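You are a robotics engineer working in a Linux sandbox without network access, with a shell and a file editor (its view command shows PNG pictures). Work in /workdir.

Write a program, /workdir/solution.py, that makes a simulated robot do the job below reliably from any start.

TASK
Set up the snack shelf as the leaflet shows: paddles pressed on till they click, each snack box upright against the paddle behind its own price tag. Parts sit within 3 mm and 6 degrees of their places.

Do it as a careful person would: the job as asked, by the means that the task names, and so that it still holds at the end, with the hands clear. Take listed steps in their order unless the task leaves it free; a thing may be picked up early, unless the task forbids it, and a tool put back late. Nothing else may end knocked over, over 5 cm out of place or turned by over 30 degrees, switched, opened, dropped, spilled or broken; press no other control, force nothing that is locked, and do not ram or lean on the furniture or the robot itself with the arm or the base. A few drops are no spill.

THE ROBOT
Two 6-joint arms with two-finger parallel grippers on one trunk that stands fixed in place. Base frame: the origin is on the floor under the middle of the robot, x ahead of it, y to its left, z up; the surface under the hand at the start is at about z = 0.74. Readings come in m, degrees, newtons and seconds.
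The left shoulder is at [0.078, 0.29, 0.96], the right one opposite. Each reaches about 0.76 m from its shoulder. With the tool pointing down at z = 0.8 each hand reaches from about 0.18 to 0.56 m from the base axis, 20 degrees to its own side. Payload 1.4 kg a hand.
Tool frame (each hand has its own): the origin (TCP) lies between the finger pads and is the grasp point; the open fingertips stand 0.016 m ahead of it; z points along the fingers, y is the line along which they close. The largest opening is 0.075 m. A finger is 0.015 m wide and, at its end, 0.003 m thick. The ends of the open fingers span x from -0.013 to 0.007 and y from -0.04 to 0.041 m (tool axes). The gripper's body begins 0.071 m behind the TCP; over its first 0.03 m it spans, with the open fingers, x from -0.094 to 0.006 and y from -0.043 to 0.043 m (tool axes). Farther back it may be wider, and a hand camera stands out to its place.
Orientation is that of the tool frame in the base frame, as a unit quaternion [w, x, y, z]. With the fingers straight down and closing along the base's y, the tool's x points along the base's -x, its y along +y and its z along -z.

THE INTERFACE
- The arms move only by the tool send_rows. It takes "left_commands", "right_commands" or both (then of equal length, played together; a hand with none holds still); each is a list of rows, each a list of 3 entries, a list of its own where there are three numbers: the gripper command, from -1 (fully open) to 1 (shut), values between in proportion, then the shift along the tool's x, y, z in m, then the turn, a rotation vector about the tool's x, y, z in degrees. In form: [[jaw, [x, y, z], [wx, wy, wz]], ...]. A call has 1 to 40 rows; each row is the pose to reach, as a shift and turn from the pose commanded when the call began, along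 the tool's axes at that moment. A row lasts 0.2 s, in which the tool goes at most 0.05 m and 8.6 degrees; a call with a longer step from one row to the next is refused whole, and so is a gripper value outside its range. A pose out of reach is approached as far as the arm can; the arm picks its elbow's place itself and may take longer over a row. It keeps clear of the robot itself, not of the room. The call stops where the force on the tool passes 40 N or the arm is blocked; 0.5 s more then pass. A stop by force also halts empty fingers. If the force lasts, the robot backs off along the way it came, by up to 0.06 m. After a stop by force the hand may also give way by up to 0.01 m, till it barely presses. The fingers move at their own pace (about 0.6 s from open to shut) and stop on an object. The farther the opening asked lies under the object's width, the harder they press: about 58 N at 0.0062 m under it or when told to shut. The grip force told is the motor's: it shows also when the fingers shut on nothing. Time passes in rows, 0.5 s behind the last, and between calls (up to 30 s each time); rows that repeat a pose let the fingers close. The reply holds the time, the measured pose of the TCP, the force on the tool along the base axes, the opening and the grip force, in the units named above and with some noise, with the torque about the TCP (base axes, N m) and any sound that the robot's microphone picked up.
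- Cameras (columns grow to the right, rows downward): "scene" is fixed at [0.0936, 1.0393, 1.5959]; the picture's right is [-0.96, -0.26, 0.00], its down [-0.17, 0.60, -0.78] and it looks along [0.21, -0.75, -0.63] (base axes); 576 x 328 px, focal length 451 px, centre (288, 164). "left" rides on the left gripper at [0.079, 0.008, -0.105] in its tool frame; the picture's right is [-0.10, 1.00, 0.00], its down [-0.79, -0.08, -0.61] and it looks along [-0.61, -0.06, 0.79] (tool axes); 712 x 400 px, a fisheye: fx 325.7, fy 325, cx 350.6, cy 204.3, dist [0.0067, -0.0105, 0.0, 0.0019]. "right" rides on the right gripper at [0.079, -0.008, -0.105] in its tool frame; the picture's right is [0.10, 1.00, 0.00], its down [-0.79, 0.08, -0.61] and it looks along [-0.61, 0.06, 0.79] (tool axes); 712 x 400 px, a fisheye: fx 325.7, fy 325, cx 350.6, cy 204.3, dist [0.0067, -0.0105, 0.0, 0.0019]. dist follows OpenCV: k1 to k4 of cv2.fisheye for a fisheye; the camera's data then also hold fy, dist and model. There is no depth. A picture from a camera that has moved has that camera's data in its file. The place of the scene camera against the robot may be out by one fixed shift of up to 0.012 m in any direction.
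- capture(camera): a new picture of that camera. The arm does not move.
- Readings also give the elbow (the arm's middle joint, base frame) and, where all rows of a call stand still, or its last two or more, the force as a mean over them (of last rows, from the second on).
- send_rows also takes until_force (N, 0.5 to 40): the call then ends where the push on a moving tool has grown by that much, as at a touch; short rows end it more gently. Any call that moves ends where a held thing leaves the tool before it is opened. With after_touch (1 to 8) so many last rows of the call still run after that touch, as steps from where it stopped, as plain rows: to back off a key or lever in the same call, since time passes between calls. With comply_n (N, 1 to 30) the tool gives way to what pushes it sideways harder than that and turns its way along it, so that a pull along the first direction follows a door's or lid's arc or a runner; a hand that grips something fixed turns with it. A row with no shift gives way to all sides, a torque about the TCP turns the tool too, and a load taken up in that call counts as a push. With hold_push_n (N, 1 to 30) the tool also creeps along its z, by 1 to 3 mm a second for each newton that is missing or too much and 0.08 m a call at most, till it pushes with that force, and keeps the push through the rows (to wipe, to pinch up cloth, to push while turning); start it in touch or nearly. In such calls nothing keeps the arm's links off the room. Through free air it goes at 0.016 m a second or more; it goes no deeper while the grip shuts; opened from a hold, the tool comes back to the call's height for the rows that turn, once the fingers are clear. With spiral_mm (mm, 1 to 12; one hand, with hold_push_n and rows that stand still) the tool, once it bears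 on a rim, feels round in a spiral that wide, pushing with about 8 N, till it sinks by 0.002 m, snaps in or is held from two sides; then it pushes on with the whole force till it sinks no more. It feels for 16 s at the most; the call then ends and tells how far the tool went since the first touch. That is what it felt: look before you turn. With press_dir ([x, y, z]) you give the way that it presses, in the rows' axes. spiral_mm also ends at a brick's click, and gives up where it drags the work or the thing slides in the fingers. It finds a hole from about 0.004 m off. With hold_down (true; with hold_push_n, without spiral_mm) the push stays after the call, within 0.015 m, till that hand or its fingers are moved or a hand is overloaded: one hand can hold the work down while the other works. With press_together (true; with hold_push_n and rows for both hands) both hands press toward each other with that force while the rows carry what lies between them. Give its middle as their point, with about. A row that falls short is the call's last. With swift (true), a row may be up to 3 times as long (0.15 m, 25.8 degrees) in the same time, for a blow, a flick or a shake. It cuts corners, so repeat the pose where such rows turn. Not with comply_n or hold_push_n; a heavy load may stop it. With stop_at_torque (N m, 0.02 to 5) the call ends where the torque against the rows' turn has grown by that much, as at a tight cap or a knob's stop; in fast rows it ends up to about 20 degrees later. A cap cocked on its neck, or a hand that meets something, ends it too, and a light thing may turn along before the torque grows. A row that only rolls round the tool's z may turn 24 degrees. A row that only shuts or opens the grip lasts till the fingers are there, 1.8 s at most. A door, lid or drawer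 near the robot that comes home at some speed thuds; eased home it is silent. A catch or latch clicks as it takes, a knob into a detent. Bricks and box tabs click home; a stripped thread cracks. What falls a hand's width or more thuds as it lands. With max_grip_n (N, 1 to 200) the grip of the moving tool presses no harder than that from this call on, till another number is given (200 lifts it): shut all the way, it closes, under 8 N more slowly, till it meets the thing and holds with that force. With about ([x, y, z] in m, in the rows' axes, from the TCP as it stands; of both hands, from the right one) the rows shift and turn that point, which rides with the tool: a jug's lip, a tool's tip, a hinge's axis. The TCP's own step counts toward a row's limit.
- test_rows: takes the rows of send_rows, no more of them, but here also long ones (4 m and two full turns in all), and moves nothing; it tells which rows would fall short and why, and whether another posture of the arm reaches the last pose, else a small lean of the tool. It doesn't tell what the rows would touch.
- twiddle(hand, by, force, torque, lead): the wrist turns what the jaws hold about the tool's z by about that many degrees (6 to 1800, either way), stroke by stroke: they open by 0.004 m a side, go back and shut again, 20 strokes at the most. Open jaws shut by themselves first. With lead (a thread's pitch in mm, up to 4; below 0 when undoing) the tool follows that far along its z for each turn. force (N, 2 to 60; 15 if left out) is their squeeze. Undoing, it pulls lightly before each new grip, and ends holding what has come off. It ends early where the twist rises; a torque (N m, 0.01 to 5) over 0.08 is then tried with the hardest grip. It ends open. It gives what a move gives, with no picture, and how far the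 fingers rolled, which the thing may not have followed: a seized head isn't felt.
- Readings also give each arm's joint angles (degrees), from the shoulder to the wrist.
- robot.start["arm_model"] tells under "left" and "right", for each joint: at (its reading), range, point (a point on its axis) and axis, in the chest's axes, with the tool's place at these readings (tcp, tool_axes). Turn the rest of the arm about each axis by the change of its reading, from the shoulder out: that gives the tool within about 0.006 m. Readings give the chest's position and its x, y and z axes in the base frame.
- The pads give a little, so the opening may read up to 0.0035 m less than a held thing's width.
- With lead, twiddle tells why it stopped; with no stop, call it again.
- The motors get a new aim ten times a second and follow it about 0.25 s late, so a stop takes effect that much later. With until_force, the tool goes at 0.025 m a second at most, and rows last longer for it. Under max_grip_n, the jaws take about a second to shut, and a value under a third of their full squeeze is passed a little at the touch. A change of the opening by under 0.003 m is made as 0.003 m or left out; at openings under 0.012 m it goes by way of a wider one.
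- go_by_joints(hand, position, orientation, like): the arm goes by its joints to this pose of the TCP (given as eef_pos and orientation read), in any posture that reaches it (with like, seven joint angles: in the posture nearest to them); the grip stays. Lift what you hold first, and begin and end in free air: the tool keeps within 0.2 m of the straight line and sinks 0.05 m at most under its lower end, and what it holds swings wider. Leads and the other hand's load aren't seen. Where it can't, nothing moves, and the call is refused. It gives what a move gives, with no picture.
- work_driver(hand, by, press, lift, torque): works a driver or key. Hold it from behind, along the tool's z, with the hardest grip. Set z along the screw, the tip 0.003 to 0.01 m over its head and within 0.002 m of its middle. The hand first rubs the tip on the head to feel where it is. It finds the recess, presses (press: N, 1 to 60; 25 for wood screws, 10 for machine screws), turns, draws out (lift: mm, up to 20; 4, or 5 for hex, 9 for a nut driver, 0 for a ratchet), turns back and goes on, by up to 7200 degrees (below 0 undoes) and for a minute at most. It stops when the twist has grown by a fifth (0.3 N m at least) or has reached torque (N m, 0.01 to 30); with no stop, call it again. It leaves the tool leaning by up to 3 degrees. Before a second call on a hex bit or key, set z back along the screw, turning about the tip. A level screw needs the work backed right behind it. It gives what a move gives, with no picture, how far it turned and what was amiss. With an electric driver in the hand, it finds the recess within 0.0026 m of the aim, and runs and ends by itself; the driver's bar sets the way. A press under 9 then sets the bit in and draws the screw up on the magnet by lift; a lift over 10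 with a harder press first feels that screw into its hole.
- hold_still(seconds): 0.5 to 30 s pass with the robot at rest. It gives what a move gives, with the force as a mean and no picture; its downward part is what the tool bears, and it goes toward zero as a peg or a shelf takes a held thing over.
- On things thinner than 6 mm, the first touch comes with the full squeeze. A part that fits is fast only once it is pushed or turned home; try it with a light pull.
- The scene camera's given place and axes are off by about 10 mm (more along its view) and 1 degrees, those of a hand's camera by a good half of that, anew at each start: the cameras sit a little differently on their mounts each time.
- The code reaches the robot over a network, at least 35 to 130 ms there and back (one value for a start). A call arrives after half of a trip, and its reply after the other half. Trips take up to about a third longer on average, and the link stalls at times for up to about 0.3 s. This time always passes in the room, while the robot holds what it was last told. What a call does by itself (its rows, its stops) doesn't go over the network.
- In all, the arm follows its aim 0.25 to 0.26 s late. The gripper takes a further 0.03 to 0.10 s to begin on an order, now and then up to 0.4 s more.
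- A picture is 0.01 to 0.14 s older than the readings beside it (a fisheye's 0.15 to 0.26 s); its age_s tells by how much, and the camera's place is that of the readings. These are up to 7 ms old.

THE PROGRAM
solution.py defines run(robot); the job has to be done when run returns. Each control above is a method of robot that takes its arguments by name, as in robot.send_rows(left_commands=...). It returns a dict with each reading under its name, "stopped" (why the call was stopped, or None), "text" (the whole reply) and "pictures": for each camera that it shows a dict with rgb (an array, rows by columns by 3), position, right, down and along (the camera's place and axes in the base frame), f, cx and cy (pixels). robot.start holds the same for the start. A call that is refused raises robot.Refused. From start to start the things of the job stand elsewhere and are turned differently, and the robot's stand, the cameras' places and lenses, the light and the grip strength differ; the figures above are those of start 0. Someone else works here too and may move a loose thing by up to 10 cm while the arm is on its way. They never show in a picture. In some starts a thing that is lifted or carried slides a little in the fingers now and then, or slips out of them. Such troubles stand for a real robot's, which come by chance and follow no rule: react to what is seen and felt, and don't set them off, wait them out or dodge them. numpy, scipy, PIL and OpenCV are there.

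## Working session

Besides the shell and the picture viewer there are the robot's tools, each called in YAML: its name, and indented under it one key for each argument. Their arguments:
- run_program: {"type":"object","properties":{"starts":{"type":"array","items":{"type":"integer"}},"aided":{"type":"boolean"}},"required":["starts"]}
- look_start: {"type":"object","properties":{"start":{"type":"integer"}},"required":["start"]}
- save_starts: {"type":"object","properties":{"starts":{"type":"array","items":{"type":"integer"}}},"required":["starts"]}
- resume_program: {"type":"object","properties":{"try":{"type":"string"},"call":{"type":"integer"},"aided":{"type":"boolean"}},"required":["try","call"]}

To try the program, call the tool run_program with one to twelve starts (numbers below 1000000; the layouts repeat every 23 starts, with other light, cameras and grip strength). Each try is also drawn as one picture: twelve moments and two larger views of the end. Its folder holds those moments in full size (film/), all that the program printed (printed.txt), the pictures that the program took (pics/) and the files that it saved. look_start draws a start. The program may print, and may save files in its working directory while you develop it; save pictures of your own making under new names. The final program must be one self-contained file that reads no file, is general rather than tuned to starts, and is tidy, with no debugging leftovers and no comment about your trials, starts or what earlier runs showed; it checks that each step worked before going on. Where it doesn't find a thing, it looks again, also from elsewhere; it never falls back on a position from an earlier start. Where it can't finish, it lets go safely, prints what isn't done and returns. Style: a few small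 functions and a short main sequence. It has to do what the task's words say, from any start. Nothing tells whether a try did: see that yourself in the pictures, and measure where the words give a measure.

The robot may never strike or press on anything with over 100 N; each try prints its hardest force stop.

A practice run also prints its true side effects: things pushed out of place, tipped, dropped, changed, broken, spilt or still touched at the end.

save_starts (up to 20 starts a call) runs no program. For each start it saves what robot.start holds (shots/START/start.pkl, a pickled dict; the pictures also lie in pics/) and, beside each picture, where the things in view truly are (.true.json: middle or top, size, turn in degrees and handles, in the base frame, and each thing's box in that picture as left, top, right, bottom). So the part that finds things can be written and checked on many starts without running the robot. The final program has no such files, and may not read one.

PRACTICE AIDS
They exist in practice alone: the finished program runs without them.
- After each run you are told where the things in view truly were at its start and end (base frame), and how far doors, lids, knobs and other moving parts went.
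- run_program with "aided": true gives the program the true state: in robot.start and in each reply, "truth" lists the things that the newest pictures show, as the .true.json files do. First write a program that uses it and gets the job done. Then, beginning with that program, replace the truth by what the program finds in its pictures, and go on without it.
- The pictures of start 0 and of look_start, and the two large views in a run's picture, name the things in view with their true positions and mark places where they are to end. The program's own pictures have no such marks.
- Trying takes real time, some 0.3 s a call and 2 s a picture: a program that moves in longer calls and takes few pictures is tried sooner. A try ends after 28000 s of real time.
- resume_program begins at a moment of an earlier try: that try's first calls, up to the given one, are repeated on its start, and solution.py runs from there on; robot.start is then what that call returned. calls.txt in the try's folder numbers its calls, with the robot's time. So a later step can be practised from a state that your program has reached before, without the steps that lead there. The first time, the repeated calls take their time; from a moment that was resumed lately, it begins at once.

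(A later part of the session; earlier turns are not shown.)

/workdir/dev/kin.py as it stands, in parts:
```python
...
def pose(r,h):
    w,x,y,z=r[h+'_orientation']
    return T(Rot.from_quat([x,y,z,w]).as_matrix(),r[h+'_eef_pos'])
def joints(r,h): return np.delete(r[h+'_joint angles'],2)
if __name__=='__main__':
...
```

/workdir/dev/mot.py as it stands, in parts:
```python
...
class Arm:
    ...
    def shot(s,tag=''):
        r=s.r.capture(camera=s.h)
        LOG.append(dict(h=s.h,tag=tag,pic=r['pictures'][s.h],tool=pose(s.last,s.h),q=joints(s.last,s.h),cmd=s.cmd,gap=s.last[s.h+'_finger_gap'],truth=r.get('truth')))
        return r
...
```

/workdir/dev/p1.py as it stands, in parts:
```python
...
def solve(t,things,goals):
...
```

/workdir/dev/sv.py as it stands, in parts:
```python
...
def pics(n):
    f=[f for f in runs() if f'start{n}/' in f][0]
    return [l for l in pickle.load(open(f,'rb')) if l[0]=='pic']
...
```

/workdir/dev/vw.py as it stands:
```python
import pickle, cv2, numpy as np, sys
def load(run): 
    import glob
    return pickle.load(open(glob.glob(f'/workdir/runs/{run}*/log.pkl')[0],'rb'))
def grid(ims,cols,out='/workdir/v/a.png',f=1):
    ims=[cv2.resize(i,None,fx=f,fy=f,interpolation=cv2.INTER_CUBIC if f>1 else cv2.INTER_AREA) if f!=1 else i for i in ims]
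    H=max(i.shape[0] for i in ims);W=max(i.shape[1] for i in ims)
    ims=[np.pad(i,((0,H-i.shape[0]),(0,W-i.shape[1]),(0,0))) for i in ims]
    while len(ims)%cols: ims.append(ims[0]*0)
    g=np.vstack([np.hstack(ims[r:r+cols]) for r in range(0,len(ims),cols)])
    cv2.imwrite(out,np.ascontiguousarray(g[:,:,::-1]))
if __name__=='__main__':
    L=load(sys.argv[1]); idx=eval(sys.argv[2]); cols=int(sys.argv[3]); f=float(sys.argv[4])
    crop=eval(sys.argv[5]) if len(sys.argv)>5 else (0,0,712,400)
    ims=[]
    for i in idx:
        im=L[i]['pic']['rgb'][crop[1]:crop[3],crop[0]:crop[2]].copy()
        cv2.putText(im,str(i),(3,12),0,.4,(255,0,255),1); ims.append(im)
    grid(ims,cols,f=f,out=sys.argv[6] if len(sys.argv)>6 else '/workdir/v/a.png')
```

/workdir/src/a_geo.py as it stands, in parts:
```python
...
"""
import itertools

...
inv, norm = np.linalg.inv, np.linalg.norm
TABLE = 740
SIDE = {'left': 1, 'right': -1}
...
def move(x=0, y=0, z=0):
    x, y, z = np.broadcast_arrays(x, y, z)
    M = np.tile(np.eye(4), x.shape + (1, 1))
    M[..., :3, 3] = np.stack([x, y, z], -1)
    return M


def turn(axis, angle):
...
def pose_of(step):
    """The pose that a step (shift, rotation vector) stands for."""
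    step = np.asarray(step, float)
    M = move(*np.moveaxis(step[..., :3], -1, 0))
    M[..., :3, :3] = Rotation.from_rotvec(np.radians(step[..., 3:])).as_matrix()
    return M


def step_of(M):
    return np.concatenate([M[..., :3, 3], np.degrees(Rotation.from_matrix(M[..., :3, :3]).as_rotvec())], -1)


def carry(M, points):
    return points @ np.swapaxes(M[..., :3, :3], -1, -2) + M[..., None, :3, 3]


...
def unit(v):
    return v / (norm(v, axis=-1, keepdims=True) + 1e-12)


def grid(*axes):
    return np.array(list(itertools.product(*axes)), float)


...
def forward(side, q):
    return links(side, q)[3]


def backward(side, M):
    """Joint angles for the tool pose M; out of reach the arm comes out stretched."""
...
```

View /workdir/v/a.png

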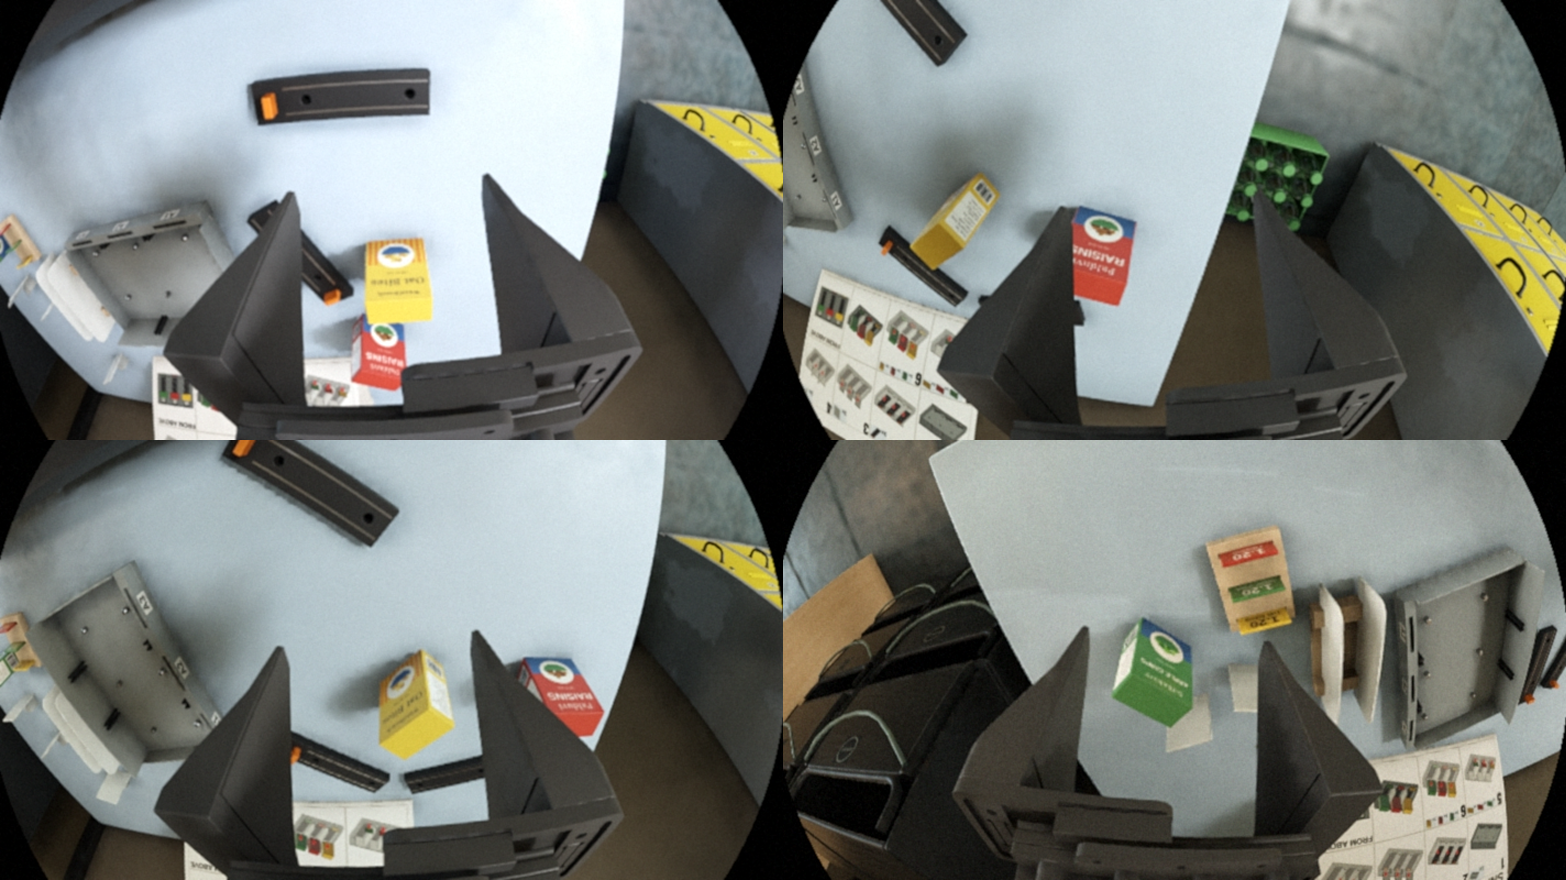

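```bash
cd /workdir
cd src; cat > b_shape.py <<'EOF'


# ---------------------------------------------------------------- what the things look like

NONE, DARK, LIGHT, WHITE, GREY, WOOD, ORANGE, YELLOW, RED, GREEN = range(10)


def rect(a0, a1, b0, b1):
    return [(a0, b0), (a1, b0), (a1, b1), (a0, b1)]


def arc(a, b, radius, angles):
    return [(a + radius * np.cos(t), b + radius * np.sin(t)) for t in np.radians(angles)]


def prism(outline, low, high, colour, axis=2, crease=0., rounding=.5):
    """Edges as (start, end, one face's normal, the other's, (colour, weight as a crease, rounding))."""
    corners = np.array(outline, float)
    sides = np.roll(corners, -1, 0) - corners
    normals = np.insert(unit(sides[:, ::-1] * [1, -1]), axis, 0, 1)
    up, look, edges = np.eye(3)[axis], (colour, crease, rounding), []
    for i, (a, b) in enumerate(zip(np.insert(corners, axis, 0, 1), np.insert(corners + sides, axis, 0, 1))):
        edges += [(a + up * low, b + up * low, normals[i], -up, look),
                  (a + up * high, b + up * high, normals[i], up, look),
                  (a + up * low, a + up * high, normals[i], normals[i - 1], look)]
    return edges


def block(box, colour, **more):
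    return prism(rect(*box[:4]), *box[4:], colour, **more)


def mark(outline, level, colour, axis=2, side=1):
    """The outline of a hole or a print on a face."""
    return [(a, b, out, np.eye(3)[axis] * side, (colour, -1, 0))
            for a, b, out, _, _ in prism(outline, level, level, colour, axis)[::3]]


class Shape:
    """Solid boxes, points along the edges that a camera can see, and points inside with their colour."""

    def __init__(self, boxes, edges, inside=(), spacing=2.5, like=None):
        self.boxes = np.array(boxes, float).reshape(-1, 3, 2)
        self.inside = [(colour, grid(*axes)) for colour, *axes in inside]
        edges = np.array(edges, float)
        counts = np.maximum(1, norm(edges[:, 1] - edges[:, 0], axis=1) // spacing).astype(int)
        self.counts = counts = like.counts if like else counts
        start, end, first, second, look = np.repeat(edges, counts, 0).transpose(1, 0, 2)
        points = start + (end - start) * np.concatenate([(np.arange(n) + .5) / n for n in counts])[:, None]
        a, b, c = [depth_in(points + .2 * way, self.boxes).max(1) > 0
                   for way in (first - second, second - first, first + second)]
        self.real = real = like.real if like else (look[:, 1] < 0) | ~((a | b) & ~c | a & b)
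        self.points, self.along = points[real], unit(end - start)[real]
        self.first, self.second = first[real], second[real]
        self.colour, self.crease, self.rounding = look[real, 0].astype(int), look[real, 1], look[real, 2]

    def outline(self, eye, pick=slice(None)):
        """Edge points as seen from eye: where they are, the way out of the thing, weight and colour."""
        points, first, second, crease = self.points[pick], self.first[pick], self.second[pick], self.crease[pick]
        sight = unit(eye[..., None, :] - points)
        one, two, painted = (sight * first).sum(-1), (sight * second).sum(-1), crease < 0
        corner = np.where(painted[:, None], first, first + second)
        out = unit(np.cross(self.along[pick], sight))
        out *= np.sign((out * corner).sum(-1, keepdims=True))
        rim = (one * two < 0) & ~painted
        weight = np.where(painted, two > .25, np.where(rim, 1, (one > 0) * crease))
        points = points + self.rounding[pick, None] * np.where(rim[..., None], out - corner, -.3 * corner)
        return points, out, weight, self.colour[pick] * (rim | painted)


def depth_in(points, boxes):
    """How deep each point lies in each box; negative outside."""
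    return np.minimum(points[..., None, :] - boxes[..., 0], boxes[..., 1] - points[..., None, :]).min(-1)


LANES, GUIDES = (-90, 0, 90), (-45, 45)
DIM = dict(
    shelf=dict(W=136.85,Y0=-94,Y1=93.8,H=70,sw=25.64,s0=-89.53,s1=-84.53,zr=30,yr=-79.8,zs=39.9,zf=12.5,ws=133.8,wy=89.6,go=5.22,gy=82.7,gz=49,fy=-72.4,fz=33.4,lw=12.1,l0=11.9,l1=26.9,pr=4.2,pz=15,yf=-57,yb=35,zb=2.4),
    track=dict(w=21,y0=-80,y1=80,h=13.5,tw=10.3,t0=59.5,t1=69,H=30,r=.6,hr=4.9,hf=-62.2,hb=30.4,l0=10.75,l1=13.27,ly0=-78,ly1=50.6,rt=1),
    paddle=dict(w=27,y0=-13,y1=-8.7,H=75,sw=16.5,y2=13,sh=24,r=1,z0=0,ow=10.5,o0=-2.5,o1=6.5),
    divider=dict(t=1.5,l=84,H=62,R=14,r=.5),
    tag=dict(w=25,d=2,H=34,r=.5), box=dict(w=33,d=18,H=95,r=.7), block=dict(w=34,d=48,H=14,r=1), rack=dict(w=35,d=60,H=20,r=1,h=4,i=42))
def G(d): return type('G',(),d)


def shelf_shape(d, **k):
    g=G(d); W=g.W
    boxes = [(-W,W,g.Y0,g.Y1,g.zb,g.zf),(-W,W,g.Y0,g.yr,g.zb,g.zr),(-W,W,g.wy,g.Y1,g.zb,g.H),(-W,-g.ws,g.yr,g.wy,g.zb,g.zs),(g.ws,W,g.yr,g.wy,g.zb,g.zs)]
    edges = [edge for box in boxes for edge in block(box, NONE)]
    for x in GUIDES:
        for box in (x-g.go,x+g.go,g.gy,g.wy,g.zf,g.gz),(x-g.go,x+g.go,g.yr,g.fy,g.zf,g.fz):
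            boxes.append(box)
            edges += [edge for edge in block(box, DARK, rounding=0) if edge[0][0] == edge[1][0]]
    for x in LANES:
        edges += mark(rect(x-g.sw,x+g.sw,g.s0,g.s1), g.zr, DARK)
        edges += mark(rect(x-g.lw,x+g.lw,g.l0,g.l1), g.Y0, LIGHT, 1, -1)
        for y in g.yf, g.yb:
            edges += prism(arc(x, y, g.pr, range(0, 360, 45)), g.zf, g.pz, NONE, rounding=0)
    return Shape(boxes, edges, [(GREY, range(-120, 121, 40), range(-70, 71, 35), [12])], **k)


def track_shape(d, **k):
    g=G(d); body, tongue = (-g.w,g.w,g.y0,g.y1,0,g.h),(-g.tw,g.tw,g.t0,g.t1,g.h-1,g.H)
    edges = block(body, DARK, rounding=g.r) + block(tongue, ORANGE, rounding=g.rt)
    for y in g.hf, g.hb:
        edges += mark(arc(0, y, g.hr, range(0, 360, 36)), g.h, DARK)
    edges += mark(rect(g.l0,g.l1,g.ly0,g.ly1), g.h, LIGHT) + mark(rect(-g.l1,-g.l0,g.ly0,g.ly1), g.h, LIGHT)
    return Shape([body, tongue], edges, [(DARK, (-17, 0, 17), range(-70, 41, 22), [8]), (ORANGE, (-5, 5), [64], (20, 26))], **k)


def paddle_shape(d, **k):
    g=G(d); plate, socket = (-g.w,g.w,g.y0,g.y1,g.z0,g.H),(-g.sw,g.sw,g.y1-1,g.y2,0,g.sh)
    edges = block(plate, WHITE, rounding=g.r) + block(socket, WHITE, crease=.5, rounding=g.r)
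    return Shape([plate, socket], edges, [(WHITE, (-20, 0, 20), [-11], (8, 28, 48, 68)), (WHITE, (-10, 10), [7], (8, 18))], **k)


def divider_shape(d, **k):
    g=G(d); outline = [(-g.l,0),(g.l,0)] + arc(g.l-g.R,g.H-g.R,g.R,(0,30,60,90)) + arc(g.R-g.l,g.H-g.R,g.R,(90,120,150,180))
    return Shape([(-g.t,g.t,-g.l,g.l,0,g.H-8),(-g.t,g.t,-g.l+8,g.l-8,0,g.H)], prism(outline,-g.t,g.t,WHITE,0,rounding=g.r),
                 [(WHITE, [0], range(-72, 73, 24), (35, 52))], **k)


def plain_shape(d, colour, crease, **k):
    g=G(d); box = (-g.w,g.w,-g.d,g.d,0,g.H)
    return Shape([box], block(box, colour, crease=crease, rounding=g.r), [(colour, (-.7*g.w,0,.7*g.w),(-.6*g.d,.6*g.d),(.7*g.H,.9*g.H))], **k)
EOF
cat > c_see.py <<'EOF'


# ---------------------------------------------------------------- pictures

class Picture:
    """A hand camera's picture, with the arm's readings at that moment."""

    def __init__(self, arm, shot):
        self.arm, self.q, self.aim, self.gap = arm, arm.q, arm.aim, arm.gap
        self.focal, self.centre = np.array([shot['f'], shot['fy']]), np.array([shot['cx'], shot['cy']])
        self.dist, self.rgb = shot['dist'], shot['rgb']
        self.forget()

    def forget(self):
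        self.maps, self.free = {}, self.beside_hand()

    def camera(self):
        return self.arm.camera(self.arm.errors, self)

    def project(self, points):
        radius = np.hypot(points[..., 0], points[..., 1]) + 1e-9
        angle = np.arctan2(radius, points[..., 2])
        bent = angle * np.polyval([*self.dist[::-1], 1], angle * angle)
        return points[..., :2] * (bent / radius)[..., None] * self.focal + self.centre

    def beside_hand(self):
        rows, columns = np.indices(self.rgb.shape[:2])
        free = (np.hypot(columns - self.centre[0], rows - self.centre[1]) < 340).astype(np.uint8)
        free[[0, -1]] = free[:, [0, -1]] = 0
        half, view = self.gap / 2, inv(self.arm.mount(self.arm.errors))
        parts = [[(7, 0, 16), (7, 3, 16), (-3, 0, 16), (7, 0, -20), (7, 10.5, -20), (-35, 0, -20)],
                 [(7, 0, -20), (7, 10.5, -20), (-35, 0, -20), (7, 0, -57), (7, 25, -57), (-80, 0, -57)],
                 grid((-90, 8), (-half, 25), (-55, -72))]
        for part, side in itertools.product(parts, (-1, 1)):
            corners = (np.array(part) + [0, half, 0]) * [1, side, 1]
            dense = np.linspace(corners[:, None], corners[None], 5).reshape(-1, 3)
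            cv2.fillConvexPoly(free, cv2.convexHull(self.project(carry(view, dense)).astype(np.int32)), 0)
        return cv2.erode(free, np.ones((7, 7))) > 0

    def cached(self, key, make):
        if key not in self.maps:
            self.maps[key] = make()
        return self.maps[key]

    def smooth(self):
        return self.cached('smooth', lambda: cv2.GaussianBlur(self.rgb.astype(np.float32), (0, 0), .6))

    def edges(self, blur):
        """Edge strength and direction (as a doubled angle), spread over blur pixels."""
        def sharp():
            image = np.log(cv2.GaussianBlur(self.rgb.astype(np.float32), (0, 0), 1) + 25)
            x, y = cv2.Sobel(image, -1, 1, 0, scale=1 / 8), cv2.Sobel(image, -1, 0, 1, scale=1 / 8)
            xx, yy, xy = (x * x).mean(2), (y * y).mean(2), (x * y).mean(2)
            size = np.maximum(np.sqrt(xx + yy) - .004, 0)
            return np.dstack([xx - yy, 2 * xy]) * (size / (size + .015) / (xx + yy + 1e-9) * self.free)[..., None]
        return self.cached(('edges', blur), lambda: (cv2.GaussianBlur(self.cached('sharp', sharp), (0, 0), blur)
                                                     * max(1, blur / 1.5)).astype(np.float16))

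    def colours(self):
        """For each pixel and each colour of the job, how well it fits, from 0 to 255."""
        def make():
            red, green, blue = np.moveaxis(np.log(self.smooth() + 12) - self.arm.table_colour, -1, 0)
            light, warm, leafy = (red + green + blue) / 3, red - blue, green - (red + blue) / 2
            ramp = lambda value, low, high: np.clip((value - low) / (high - low), 0, 1)
            fits = [0 * light, ramp(light, .3, -2.2), ramp(light, -2.2, .3), 0*light,0*light,0*light,0*light,0*light,0*light,0*light]
            return (np.dstack(fits) * 255).astype(np.uint8)
        return self.cached('colours', make)

    def at(self, pixels):
        height, width = self.free.shape
        pixels = np.rint(pixels).astype(int)
        return pixels[..., 1].clip(0, height - 1), pixels[..., 0].clip(0, width - 1)

    def lines(self, M, points, along, out):
        """Pixels of edge points, the outward normals there, and the pixels per mm of edge."""
        pixels, ahead, aside = [self.project(carry(M, p)) for p in (points, points + .1 * along, points + .1 * out)]
        normal = unit(ahead - pixels)[..., ::-1] * [-1, 1]
        return pixels, normal * np.sign(((aside - pixels) * normal).sum(-1, keepdims=True)), norm(ahead - pixels, axis=-1) * 10

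    def response(self, pixels, normal, colour, blur):
        """How much the picture looks like the edges drawn at these pixels."""
        field, x, y = self.edges(blur)[self.at(pixels)], normal[..., 0], normal[..., 1]
        inner, outer = [self.colours()[(*self.at(pixels + side * (blur + .5) * normal), colour)] / 255 for side in (-1, 1)]
        return field[..., 0] * (x * x - y * y) + field[..., 1] * 2 * x * y + np.clip(inner - outer, -.4, .6)

    def nearest_edges(self, pixels, normal, colour, spread):
        """Offset to the nearest fitting edge along each normal, and its strength."""
        offsets = np.arange(-int(5 * spread + 5), int(5 * spread + 5) + 1) / 2
        probes = pixels[:, None] + normal[:, None] * offsets[:, None]
        rows = [(probes + normal[:, None, ::-1] * [k, -k]).astype(np.float32) for k in (-1.5, 0, 1.5)]
        profile = sum(cv2.remap(self.smooth(), row, None, cv2.INTER_CUBIC) for row in rows) / 3
        slope = np.sqrt(((profile[:, 2:] - profile[:, :-2]) ** 2).mean(-1))
        tint = self.colours()[(*self.at(probes), colour[:, None])] / 255
        a, b, c, offsets = slope[:, :-2], slope[:, 1:-1], slope[:, 2:], offsets[2:-2]
        strength = np.maximum(b - 1.5, 0) * (b >= a) * (b > c) * (tint[:, :-4] - tint[:, 4:] > -.02)
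        strength /= strength + 4
        best = np.arange(len(b)), (strength * np.exp(-.5 * (offsets / spread) ** 2)).argmax(1)
        a, b, c = a[best], b[best], c[best]
        return offsets[best[1]] + .25 * (a - c) / np.minimum(a - 2 * b + c, -1e-6) * (strength[best] > 0), strength[best]


def hidden(points, eye, solids):
    """Which points lie behind one of the solids (pairs of pose and boxes), seen from eye."""
    views = inv(np.array([pose for pose, boxes in solids for _ in boxes]))
    boxes = np.concatenate([boxes for _, boxes in solids])[:, None]
    start = carry(views, points)
    rate = 1 / (carry(views, eye[None]) - start + 1e-9)
    a, b = (boxes[..., 0] + .3 - start) * rate, (boxes[..., 1] - .3 - start) * rate
    enter, leave = np.minimum(a, b).max(-1), np.maximum(a, b).min(-1)
    return ((enter < leave) & (leave > 0) & (enter < 1)).any(0)


class Fit:
    """Fits a shape's pose in the camera's frame to the edges of a picture, from a guess and its covariance."""

    def __init__(self, picture, shape, guess, doubt, others=()):
        self.picture, self.shape, self.guess, self.doubt = picture, shape, guess, doubt
        self.others, self.pose, self.support, self.amount = list(others), guess, 0, 0
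        if self.choose_points():
            spread = np.sqrt(np.median(((self.slopes() @ doubt) * self.slopes()).sum(1)))
            if spread > 1:
                self.pose = self.guess @ pose_of(self.scatter(spread))
            if self.choose_points():
                self.polish()

    def choose_points(self):
        picture, shape, eye = self.picture, self.shape, inv(self.pose)[:3, 3]
        points, out, weight, colour = shape.outline(eye)
        pixels, _, scale = picture.lines(self.pose, points, shape.along, out)
        seen = np.flatnonzero((weight > 0) & picture.free[picture.at(pixels)])
        if len(seen):
            seen = seen[~hidden(carry(self.pose, shape.points[seen]), np.zeros(3), [(self.pose, shape.boxes)] + self.others)]
        self.seen, self.edge, self.colour = seen, (points[seen], shape.along[seen], out[seen]), colour[seen]
        self.weight = (weight * np.minimum(1, scale / 1.6))[seen]
        return self.weight.sum() > 8

    def slopes(self):
        """How far each edge point moves along its normal, for each component of a step."""
        pixels, normal, _ = self.picture.lines(self.pose, *self.edge)
        moved = self.picture.project(carry(self.pose @ pose_of(np.eye(6) * .01), self.edge[0]))
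        return ((moved - pixels) * normal).sum(-1).T * 100

    def scatter(self, spread):
        """The best step among ever closer random trials."""
        rng, mean, scatter = np.random.default_rng(0), np.zeros(6), self.doubt * 2
        few = rng.permutation(len(self.seen))[:220]
        _, normal, _ = self.picture.lines(self.pose, *[part[few] for part in self.edge])
        for blur in np.repeat([b for b in (8, 4, 2, 1) if b < 1.5 * spread], 3):
            steps = rng.multivariate_normal(mean, scatter, 250)
            pixels = self.picture.project(carry(self.guess @ pose_of(steps), self.edge[0][few]))
            merit = self.picture.response(pixels, normal, self.colour[few], blur) @ self.weight[few]
            merit -= .3 * (steps @ inv(self.doubt) * steps).sum(1)
            best = steps[np.argsort(-merit)[:25]]
            mean, scatter = best.mean(0), np.cov(best.T) * 1.3 + scatter * .08
        return mean

    def polish(self):
        for spread in 2, 1.5, 1, 1:
            pixels, normal, _ = self.picture.lines(self.pose, *self.edge)
            offset, strength = self.picture.nearest_edges(pixels, normal, self.colour, spread)
            slopes, so_far, step = self.slopes(), step_of(inv(self.guess) @ self.pose), np.zeros(6)
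            for _ in range(4):
                weight = self.weight * strength / (1 + ((offset - slopes @ step) / (.7 * spread)) ** 2) ** 2
                self.sureness, pull = slopes.T @ (slopes * weight[:, None]), slopes.T @ (weight * offset)
                step = np.linalg.solve(self.sureness + inv(self.doubt), pull - inv(self.doubt) @ so_far)
            self.pose, self.pull = self.pose @ pose_of(step), pull - self.sureness @ step
        self.matched = (strength > .1) & (abs(offset - slopes @ step) < 1)
        self.amount = self.weight.sum()
        self.support = self.weight @ self.matched / self.amount
        self.surprise = np.sqrt((so_far + step) @ inv(self.doubt) @ (so_far + step))
EOF
python3 - <<'EOF'
import pickle
s=pickle.load(open('/workdir/shots/0/start.pkl','rb')); p=s['pictures']['left']; print({k:v for k,v in p.items() if k!='rgb'})
EOF
```

```text
{'position': array([0.221 , 0.1557, 1.0647]), 'right': array([0.1104, 0.9939, 0.0023]), 'down': array([ 0.783 , -0.0885,  0.6156]), 'along': array([ 0.6121, -0.0662, -0.7881]), 'f': 325.7, 'cx': 350.6, 'cy': 204.3, 'fy': 325.0, 'dist': array([ 0.0067, -0.0105,  0.    ,  0.0019]), 'model': 'fisheye', 'age_s': 0.179}
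```

```bash
cd /workdir/src; python3 - <<'EOF'
s=open('c_see.py').read()
s=s.replace("""    def camera(self):
        return self.arm.camera(self.arm.errors, self)
""","""    def camera(self, change=None):
        return self.arm.pose(change, self) @ self.arm.mount(change)
""").replace("inv(self.arm.mount(self.arm.errors))","inv(self.arm.mount())")
open('c_see.py','w').write(s)
EOF
cat > d_world.py <<'EOF'


# ---------------------------------------------------------------- where things are

# An arm's errors: joint offsets, their drift, sag under gravity, give under the motors' push, base shift, camera mount.
OFFSET, DRIFT, SAG, GIVE, BASE, MOUNT = np.split(np.arange(31), [6, 12, 16, 22, 25])
USUAL = np.r_[np.zeros(12), 0, -.2, 1.4, 1, -.4, -.1, -.1, -.1, -.1, -.1, np.zeros(9)]
WANDER = np.array([.12, .15, .15, .2, .2, .2])
SPREAD = np.r_[2, 2.5, 2.5, 3, 3, 3, WANDER, .1, .15, .5, .8, [.12] * 6, 2, 2, 2, 5, 5, 9, .7, .7, .7]
ON_TABLE = np.array([1, 1, 0, 0, 0, 1])
MODEL_ERROR = np.diag([.15, .15, .15, .1, .1, .1]) ** 2


class World:
    """One Kalman filter over both arms' errors and the poses of all things."""

    def __init__(self):
        self.members, self.things, self.doubt = [], [], np.zeros((0, 0))

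    def enrol(self, member, spread):
        member.slots = len(self.doubt) + np.arange(len(spread))
        self.members.append(member)
        self.doubt = np.pad(self.doubt, (0, len(spread)))
        self.unsettle(member.slots, np.diag(spread) ** 2)

    def unsettle(self, slots, doubt):
        self.doubt[slots] = self.doubt[:, slots] = 0
        self.doubt[np.ix_(slots, slots)] = doubt

    def fade(self, slots, kept, spread):
        self.doubt[slots] *= kept[:, None]
        self.doubt[:, slots] *= kept
        self.doubt[slots, slots] += (1 - kept ** 2) * spread ** 2

    def view(self, picture, thing):
        """The thing in the camera's frame, and how that changes with the filter's state."""
        slots = np.unique(np.r_[picture.arm.slots, thing.chain()])
        change = np.vstack([np.zeros(len(self.doubt)), np.eye(len(self.doubt))[slots] * .01])
        poses = inv(picture.camera(change)) @ thing.pose(change)
        slopes = np.zeros((6, len(self.doubt)))
        slopes[:, slots] = step_of(inv(poses[0]) @ poses[1:]).T * 100
        return poses[0], slopes

    def solids(self, frame, but):
        return [(frame @ thing.pose(), thing.shape.boxes) for thing in self.things if thing is not but]

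    def fit(self, picture, thing):
        guess, slopes = self.view(picture, thing)
        return Fit(picture, thing.shape, guess, slopes @ self.doubt @ slopes.T + MODEL_ERROR,
                   self.solids(inv(picture.camera()), thing))

    def learn(self, picture, thing, fit):
        soften = inv(np.eye(6) + fit.sureness @ MODEL_ERROR)
        sureness, pull, done = soften @ fit.sureness, soften @ fit.pull, np.zeros(len(self.doubt))
        for _ in range(2):
            now, slopes = self.view(picture, thing)
            gain = self.doubt @ slopes.T @ inv(np.eye(6) + sureness @ slopes @ self.doubt @ slopes.T)
            change = gain @ (pull - sureness @ (step_of(inv(fit.pose) @ now) - slopes @ done))
            for member in self.members:
                member.shift((change - done)[member.slots])
            done = change
        self.doubt -= gain @ sureness @ slopes @ self.doubt
        self.doubt = (self.doubt + self.doubt.T) / 2

    def measure(self, picture, thing, least=.45):
        """Corrects the estimates by what the picture shows of the thing; tells whether it was seen."""
        fit = self.fit(picture, thing)
        seen = fit.support > least and fit.surprise < 6
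        if seen:
            self.learn(picture, thing, fit)
        return seen


class Thing:
    """A shape at a pose that is kept relative to its bearer: the table (None), another thing or an arm."""

    def __init__(self, world, name, shape, local, spread, bearer=None):
        self.world, self.name, self.shape, self.local, self.bearer = world, name, shape, local, bearer
        world.enrol(self, spread)

    def pose(self, change=None):
        local = self.local if change is None else self.local @ pose_of(change[..., self.slots])
        return local if self.bearer is None else self.bearer.pose(change) @ local

    def chain(self):
        return self.slots if self.bearer is None else np.r_[self.slots, self.bearer.chain()]

    def shift(self, step):
        self.local = self.local @ pose_of(step)

    def put(self, bearer, local, spread, axes=np.eye(4)):
        """Starts the estimate anew; spread is given along axes, which are in the bearer's frame."""
        self.bearer, self.local = bearer, local
        back = np.kron(np.eye(2), local[:3, :3].T @ axes[:3, :3])
        self.world.unsettle(self.slots, back @ np.diag(spread) ** 2 @ back.T)


class Linkage:
    """An arm's readings and what is known of their errors."""

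    def __init__(self, world, name, start):
        self.world, self.name, self.side, self.errors = world, name, SIDE[name], USUAL.copy()
        world.enrol(self, SPREAD)
        self.read(start)
        self.aim, self.table_colour = self.q, np.log([165, 185, 200])
        shot = start['pictures'][name]
        camera = move(*np.array(shot['position']) * 1000 - [0, 0, TABLE])
        camera[:3, :3] = Rotation.from_matrix(np.c_[shot['right'], shot['down'], shot['along']]).as_matrix()
        self.bracket = inv(forward(self.side, self.q)) @ camera

    def read(self, reply):
        """Takes the joint angles, sharpened by the finer reading of the tool's pose."""
        tool = move(*np.array(reply[self.name + '_eef_pos']) * 1000 - [0, 0, TABLE])
        tool[:3, :3] = Rotation.from_quat(np.roll(reply[self.name + '_orientation'], -1)).as_matrix()
        q, trust = np.delete(reply[self.name + '_joint angles'], 2), np.repeat([.3, .6], 3)
        back = inv(forward(self.side, q))
        slopes = step_of(back @ forward(self.side, q + np.eye(6) * .01)) * 100 * trust
        self.q = q + np.linalg.solve(slopes @ slopes.T + np.eye(6), slopes @ (trust * step_of(back @ tool)))
        self.gap = reply[self.name + '_finger_gap'] * 1000

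    def misreading(self, q, errors):
        """What to add to joint readings to get the true angles."""
        upper, fore, dip = np.radians(np.moveaxis(np.cumsum(q[..., 1:4], -1), -1, 0))
        wrist = 1.6 * np.sin(dip)
        elbow = wrist + 5.2 * np.sin(fore - .24)
        loads = np.stack([elbow + 8.6 * np.sin(upper), elbow, wrist, .5 * np.cos(dip) * -np.cos(np.radians(q[..., 4]))], -1)
        return errors[..., OFFSET] + errors[..., DRIFT] + (errors[..., SAG] * loads) @ np.eye(6)[1:5]

    def pose(self, change=None, moment=None):
        """The tool's true pose, now or at the moment of a picture."""
        moment, errors = moment or self, self.errors + (0 if change is None else change[..., self.slots])
        q = moment.q + self.misreading(moment.q, errors) + errors[..., GIVE] * np.clip(moment.aim - moment.q, -2, 2)
        return move(*np.moveaxis(errors[..., BASE], -1, 0)) @ forward(self.side, q)

    def joints_for(self, tool):
        """The readings at which the tool truly has this pose."""
        true = backward(self.side, move(*-self.errors[BASE]) @ tool)
        return true - self.misreading(true - self.errors[OFFSET], self.errors)

    def mount(self, change=None):
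        return self.bracket @ pose_of(self.errors[MOUNT] + (0 if change is None else change[..., self.slots[MOUNT]]))

    def chain(self):
        return self.slots

    def shift(self, step):
        self.errors = self.errors + step

    def drift(self, moved):
        kept = np.full(6, np.exp(-norm(moved) / 30))
        self.errors[DRIFT] *= kept
        self.world.fade(self.slots[DRIFT], kept, WANDER)


def finger_shape(gap):
    outer = [(7, 3.8, 9.2), (6.9, 5.2, 1.2), (7, 7.6, -12.7), (7, 11, -20.8), (6.8, 16.6, -33.8), (6.7, 21.3, -44.8)]
    inner = [(-2.6, 0, 14.5), (-16.3, .3, 2.2), (-29.5, 1.1, -13.8), (-46.8, 2.3, -32.8)]
    edges = []
    for (line, out), side in itertools.product([(outer, 1), (inner, -1)], (-1, 1)):
        line = (np.array(line) + [0, gap / 2, 0]) * [1, side, 1]
        edges += [(a, b, (0, side * out, 0), (1, 0, 0), (DARK, -1, 0)) for a, b in zip(line, line[1:])]
    return Shape([(0, 0, 0, 0, 0, 0)], edges, spacing=1.2)


def calibrate_mount(world, pictures):
    """Finds the camera's place on the hand from the fingers, which stand out in the mean of some pictures."""
    mean = copy.copy(pictures[-1])
    mean.rgb, mean.maps = np.mean([picture.rgb for picture in pictures], 0), {}
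    mean.free = np.ones_like(mean.free)
    fingers = Thing(world, 'fingers', finger_shape(mean.gap), np.eye(4), np.zeros(6), mean.arm)
    return world.measure(mean, fingers)


def likeness(shape, poses, pictures, blur, count=100):
    """How well the shape at each pose agrees with the edges and colours of the pictures."""
    few = np.linspace(0, len(shape.points) - 1, count).astype(int)
    total, amount = np.zeros(len(poses)), np.zeros(len(poses))
    for picture in pictures:
        M = inv(picture.camera()) @ poses
        points, out, weight, colour = shape.outline(inv(M)[:, :3, 3], few)
        pixels, normal, scale = picture.lines(M, points, shape.along[few], out)
        weight = weight * np.minimum(1, scale / 1.6) * picture.free[picture.at(pixels)]
        total += (weight * picture.response(pixels, normal, colour, blur)).sum(1)
        amount += weight.sum(1)
    return total / (amount + .15 * count)
EOF
cat > /workdir/dev/build.py <<'EOF'
import glob,sys
src=''.join(open(f).read() for f in sorted(glob.glob('/workdir/src/[a-z]_*.py')))
open('/workdir/dev/sol.py','w').write(src)
EOF
sed -i 's/^import itertools/import copy\nimport itertools/' a_geo.py
cat > /workdir/dev/off.py <<'EOF'
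"""offline helpers"""
import build
from sol import *
import sol, pickle, time, sv
from vw import grid as sheet
np.set_printoptions(precision=1,suppress=True,linewidth=190)
LYING=move(0,37.5,13)@turn(0,90)
def truepose(t):
    M=move(t['centre'][0]*1e3,t['centre'][1]*1e3,round(t['foot_top_z'][0]*1e3-740))@turn(2,t['yaw'])
    return M@LYING if t['tilt']>45 and 'paddle' in t['name'] else M
def load(n):
    w=World(); st=pickle.load(open(f'/workdir/shots/{n}/start.pkl','rb')); arms={h:Linkage(w,h,st) for h in SIDE}; P=[]; tr={}
    for l in sv.pics(n):
        a=arms[l[1]]; a.q,a.aim,a.gap=l[3:6]
        for t in l[7]: tr[(t['name'],tuple(np.round(t['centre'],2)))]=t
        if l[2]=='survey': P.append(Picture(a,l[6]))
    return w,arms,P,[(t['name'],truepose(t)) for t in tr.values()]
def draw(p,fits,f=1.5,crop=None,g=1):
    im=cv2.resize((255*(p.rgb/255.)**g).astype(np.uint8),None,fx=f,fy=f,interpolation=cv2.INTER_CUBIC)
    for F in fits:
        if not hasattr(F,'matched'): continue
        for u,m in zip(p.project(carry(F.pose,F.edge[0])),F.matched): cv2.circle(im,tuple(np.round((u+.5)*f*16-8).astype(int).tolist()),12,(0,255,0) if m else (255,0,0),-1,cv2.LINE_AA,4)
    return im if crop is None else im[int(crop[1]*f):int(crop[3]*f),int(crop[0]*f):int(crop[2]*f)]
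EOF
cat > /workdir/dev/v1.py <<'EOF'
from off import *
import sys
SH=shelf_shape(DIM['shelf']); out={}
for n in eval(sys.argv[1]):
    t0=time.time(); w,arms,P,tr=load(n); S0=[M for k,M in tr if k.endswith('shelf')][0]
    for a in arms.values():
        ps=[p for p in P if p.arm is a]; a.q,a.aim=ps[-1].q,ps[-1].aim; ok=calibrate_mount(w,ps); print(n,a.name,ok,a.errors[MOUNT],end=' ')
    for p in P: p.forget()
    sh=Thing(w,'shelf',SH,S0,ON_TABLE*.5+.1); w.things.append(sh); ims=[]; print()
    for rep in range(2):
      o=[]; q=0
      for p in P:
        p.arm.drift(p.q-q); q=p.q; F=w.fit(p,sh)
        if F.amount>60: o.append(f'{F.support:.2f}/{F.surprise:.0f}')
        if F.support>.45 and F.amount>60 and F.surprise<6: w.learn(p,sh,F)
        if rep: ims.append(draw(p,[F],.6))
      print(' '.join(o))
    for a in arms.values(): print(a.errors[OFFSET],a.errors[SAG],a.errors[GIVE],a.errors[BASE],a.errors[MOUNT])
    print(time.time()-t0); sheet(ims,4)
EOF
cd /workdir/dev; python3 v1.py "[0,1,2,9]"
```

```text
0 left True [-1.7  2.  -6.5 -0.3 -0.  -0.2] 0 right True [ 5.3 -2.  14.2  0.   0.6 -0.3] 
0.82/2 0.91/3 0.95/3 0.79/2 0.86/7 0.84/7 0.81/5 0.89/2 0.90/3 0.73/3 0.87/1 0.90/2 0.94/2 0.92/3 0.44/2 0.69/6 0.97/2 0.96/2 0.80/2 0.62/3
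0.89/2 0.90/1 0.95/2 0.83/1 0.90/5 0.84/3 0.80/1 0.89/2 0.92/1 0.73/1 0.88/3 0.91/2 0.95/2 0.94/1 0.82/4 0.60/1 0.97/1 0.98/1 0.84/1 0.72/2
[-1.4  0.2  1.   3.6 -2.3  1.3] [ 0.1 -0.2  0.9  0.5] [-0.4 -0.  -0.  -0.  -0.1 -0.1] [12.1 -0.9 -0. ] [-1.6  1.7 -6.4 -0.4 -0.  -0.2]
[-0.7 -0.3  1.3  2.9 -1.1 -1. ] [ 0.1 -0.2  0.9  0.5] [-0.5 -0.1 -0.  -0.  -0.2 -0.2] [12.5  2.   0.2] [ 5.5 -2.4 14.2 -0.2  0.5 -0.3]
3.2872209548950195
1 left True [-3.7  3.4 -6.5  0.2 -0.1 -0.4] 1 right True [ 0.  -5.9 -1.8 -0.1 -0.2  0.3] 
0.92/1 0.93/2 0.93/2 0.89/1 0.90/3 0.94/1 0.90/1 0.88/1 0.94/1 0.84/1 0.95/2 0.97/2 0.96/1 0.97/0 0.87/2 0.82/1 0.91/1 0.97/1 0.89/1
0.92/1 0.92/1 0.93/1 0.90/1 0.91/2 0.94/1 0.89/1 0.88/1 0.94/1 0.83/1 0.95/1 0.97/1 0.96/1 0.97/1 0.87/1 0.79/1 0.69/2 0.96/1 0.89/1
[-0.3 -0.4  0.9 -1.1 -0.5  0.2] [ 0.  -0.2  1.   0.8] [-0.4 -0.   0.  -0.  -0.1 -0.3] [-2.9 -0.9  0.6] [-4.1  3.2 -6.5  0.1  0.1 -0.4]
[-0.4 -1.3  1.5 -2.5 -1.6  0.6] [ 0.1 -0.1  0.8  1.2] [-0.4 -0.1  0.  -0.1 -0.2 -0.3] [-3.  -0.4  0.3] [ 0.3 -6.3 -1.8 -0.3 -0.3  0.4]
3.156582832336426
2 left True [ -3.4  -1.3 -10.8   0.2   0.2   0.4] 2 right True [-3.   1.6  3.4  0.2  0.1  0.1] 
0.92/1 0.89/1 0.93/2 0.90/1 0.87/4 0.91/3 0.83/1 0.90/1 0.93/1 0.81/1 0.89/1 0.81/1 0.94/2 0.95/0 0.82/4 0.68/1 0.92/1 0.91/1 0.91/1 0.98/1
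0.93/1 0.90/2 0.93/1 0.90/1 0.85/2 0.91/2 0.82/1 0.90/1 0.92/1 0.82/1 0.91/1 0.82/1 0.93/1 0.94/0 0.84/2 0.57/2 0.92/1 0.91/1 0.91/1 0.98/1
[-0.6  0.4  0.5  1.8 -0.9  0.7] [ 0.1 -0.2  1.   0.4] [-0.3 -0.1 -0.  -0.  -0.2 -0.2] [ 6.1 -0.3  0.5] [ -3.2  -1.6 -10.6   0.1   0.2   0.4]
[ 0.1 -0.2  1.  -0.1 -0.2  0.5] [ 0.  -0.2  0.9  0.9] [-0.4  0.   0.  -0.1 -0.2 -0.3] [ 2.3 -1.5  0.4] [-2.7  1.1  3.4  0.  -0.   0.1]
3.1928000450134277
9 left True [ 1.2  0.8 -8.1 -0.3  0.4 -0.4] 9 right True [ 5.7  1.1  0.7 -0.3  0.4 -0.1] 
0.89/1 0.90/2 0.88/1 0.86/2 0.84/5 0.85/2 0.89/1 0.95/1 0.77/3 0.84/3 0.79/2 0.89/5 0.50/3 0.82/8 0.78/3 0.73/2 0.85/3 0.84/4
0.88/1 0.89/2 0.85/1 0.86/1 0.83/3 0.85/1 0.89/1 0.95/1 0.79/3 0.84/2 0.90/3 0.93/2 0.87/5 0.88/4 0.93/2 0.84/1 0.85/1 0.85/3
[0.2 0.  0.9 1.6 2.4 0.7] [ 0.1 -0.2  0.8  0.8] [-0.4 -0.1  0.  -0.1 -0.1 -0.2] [ 4.4 -4.3  0.7] [ 0.8  0.3 -8.1 -0.6  0.6 -0.4]
[ 0.9  1.8 -1.6  0.3  0.8  2.7] [-0.1 -0.3  1.1  1.7] [-0.4 -0.2 -0.1 -0.  -0.2 -0.2] [-6.7 -1.6  1.8] [ 6.6  1.2  0.7 -0.3  0.1 -0.1]
3.089353084564209
```

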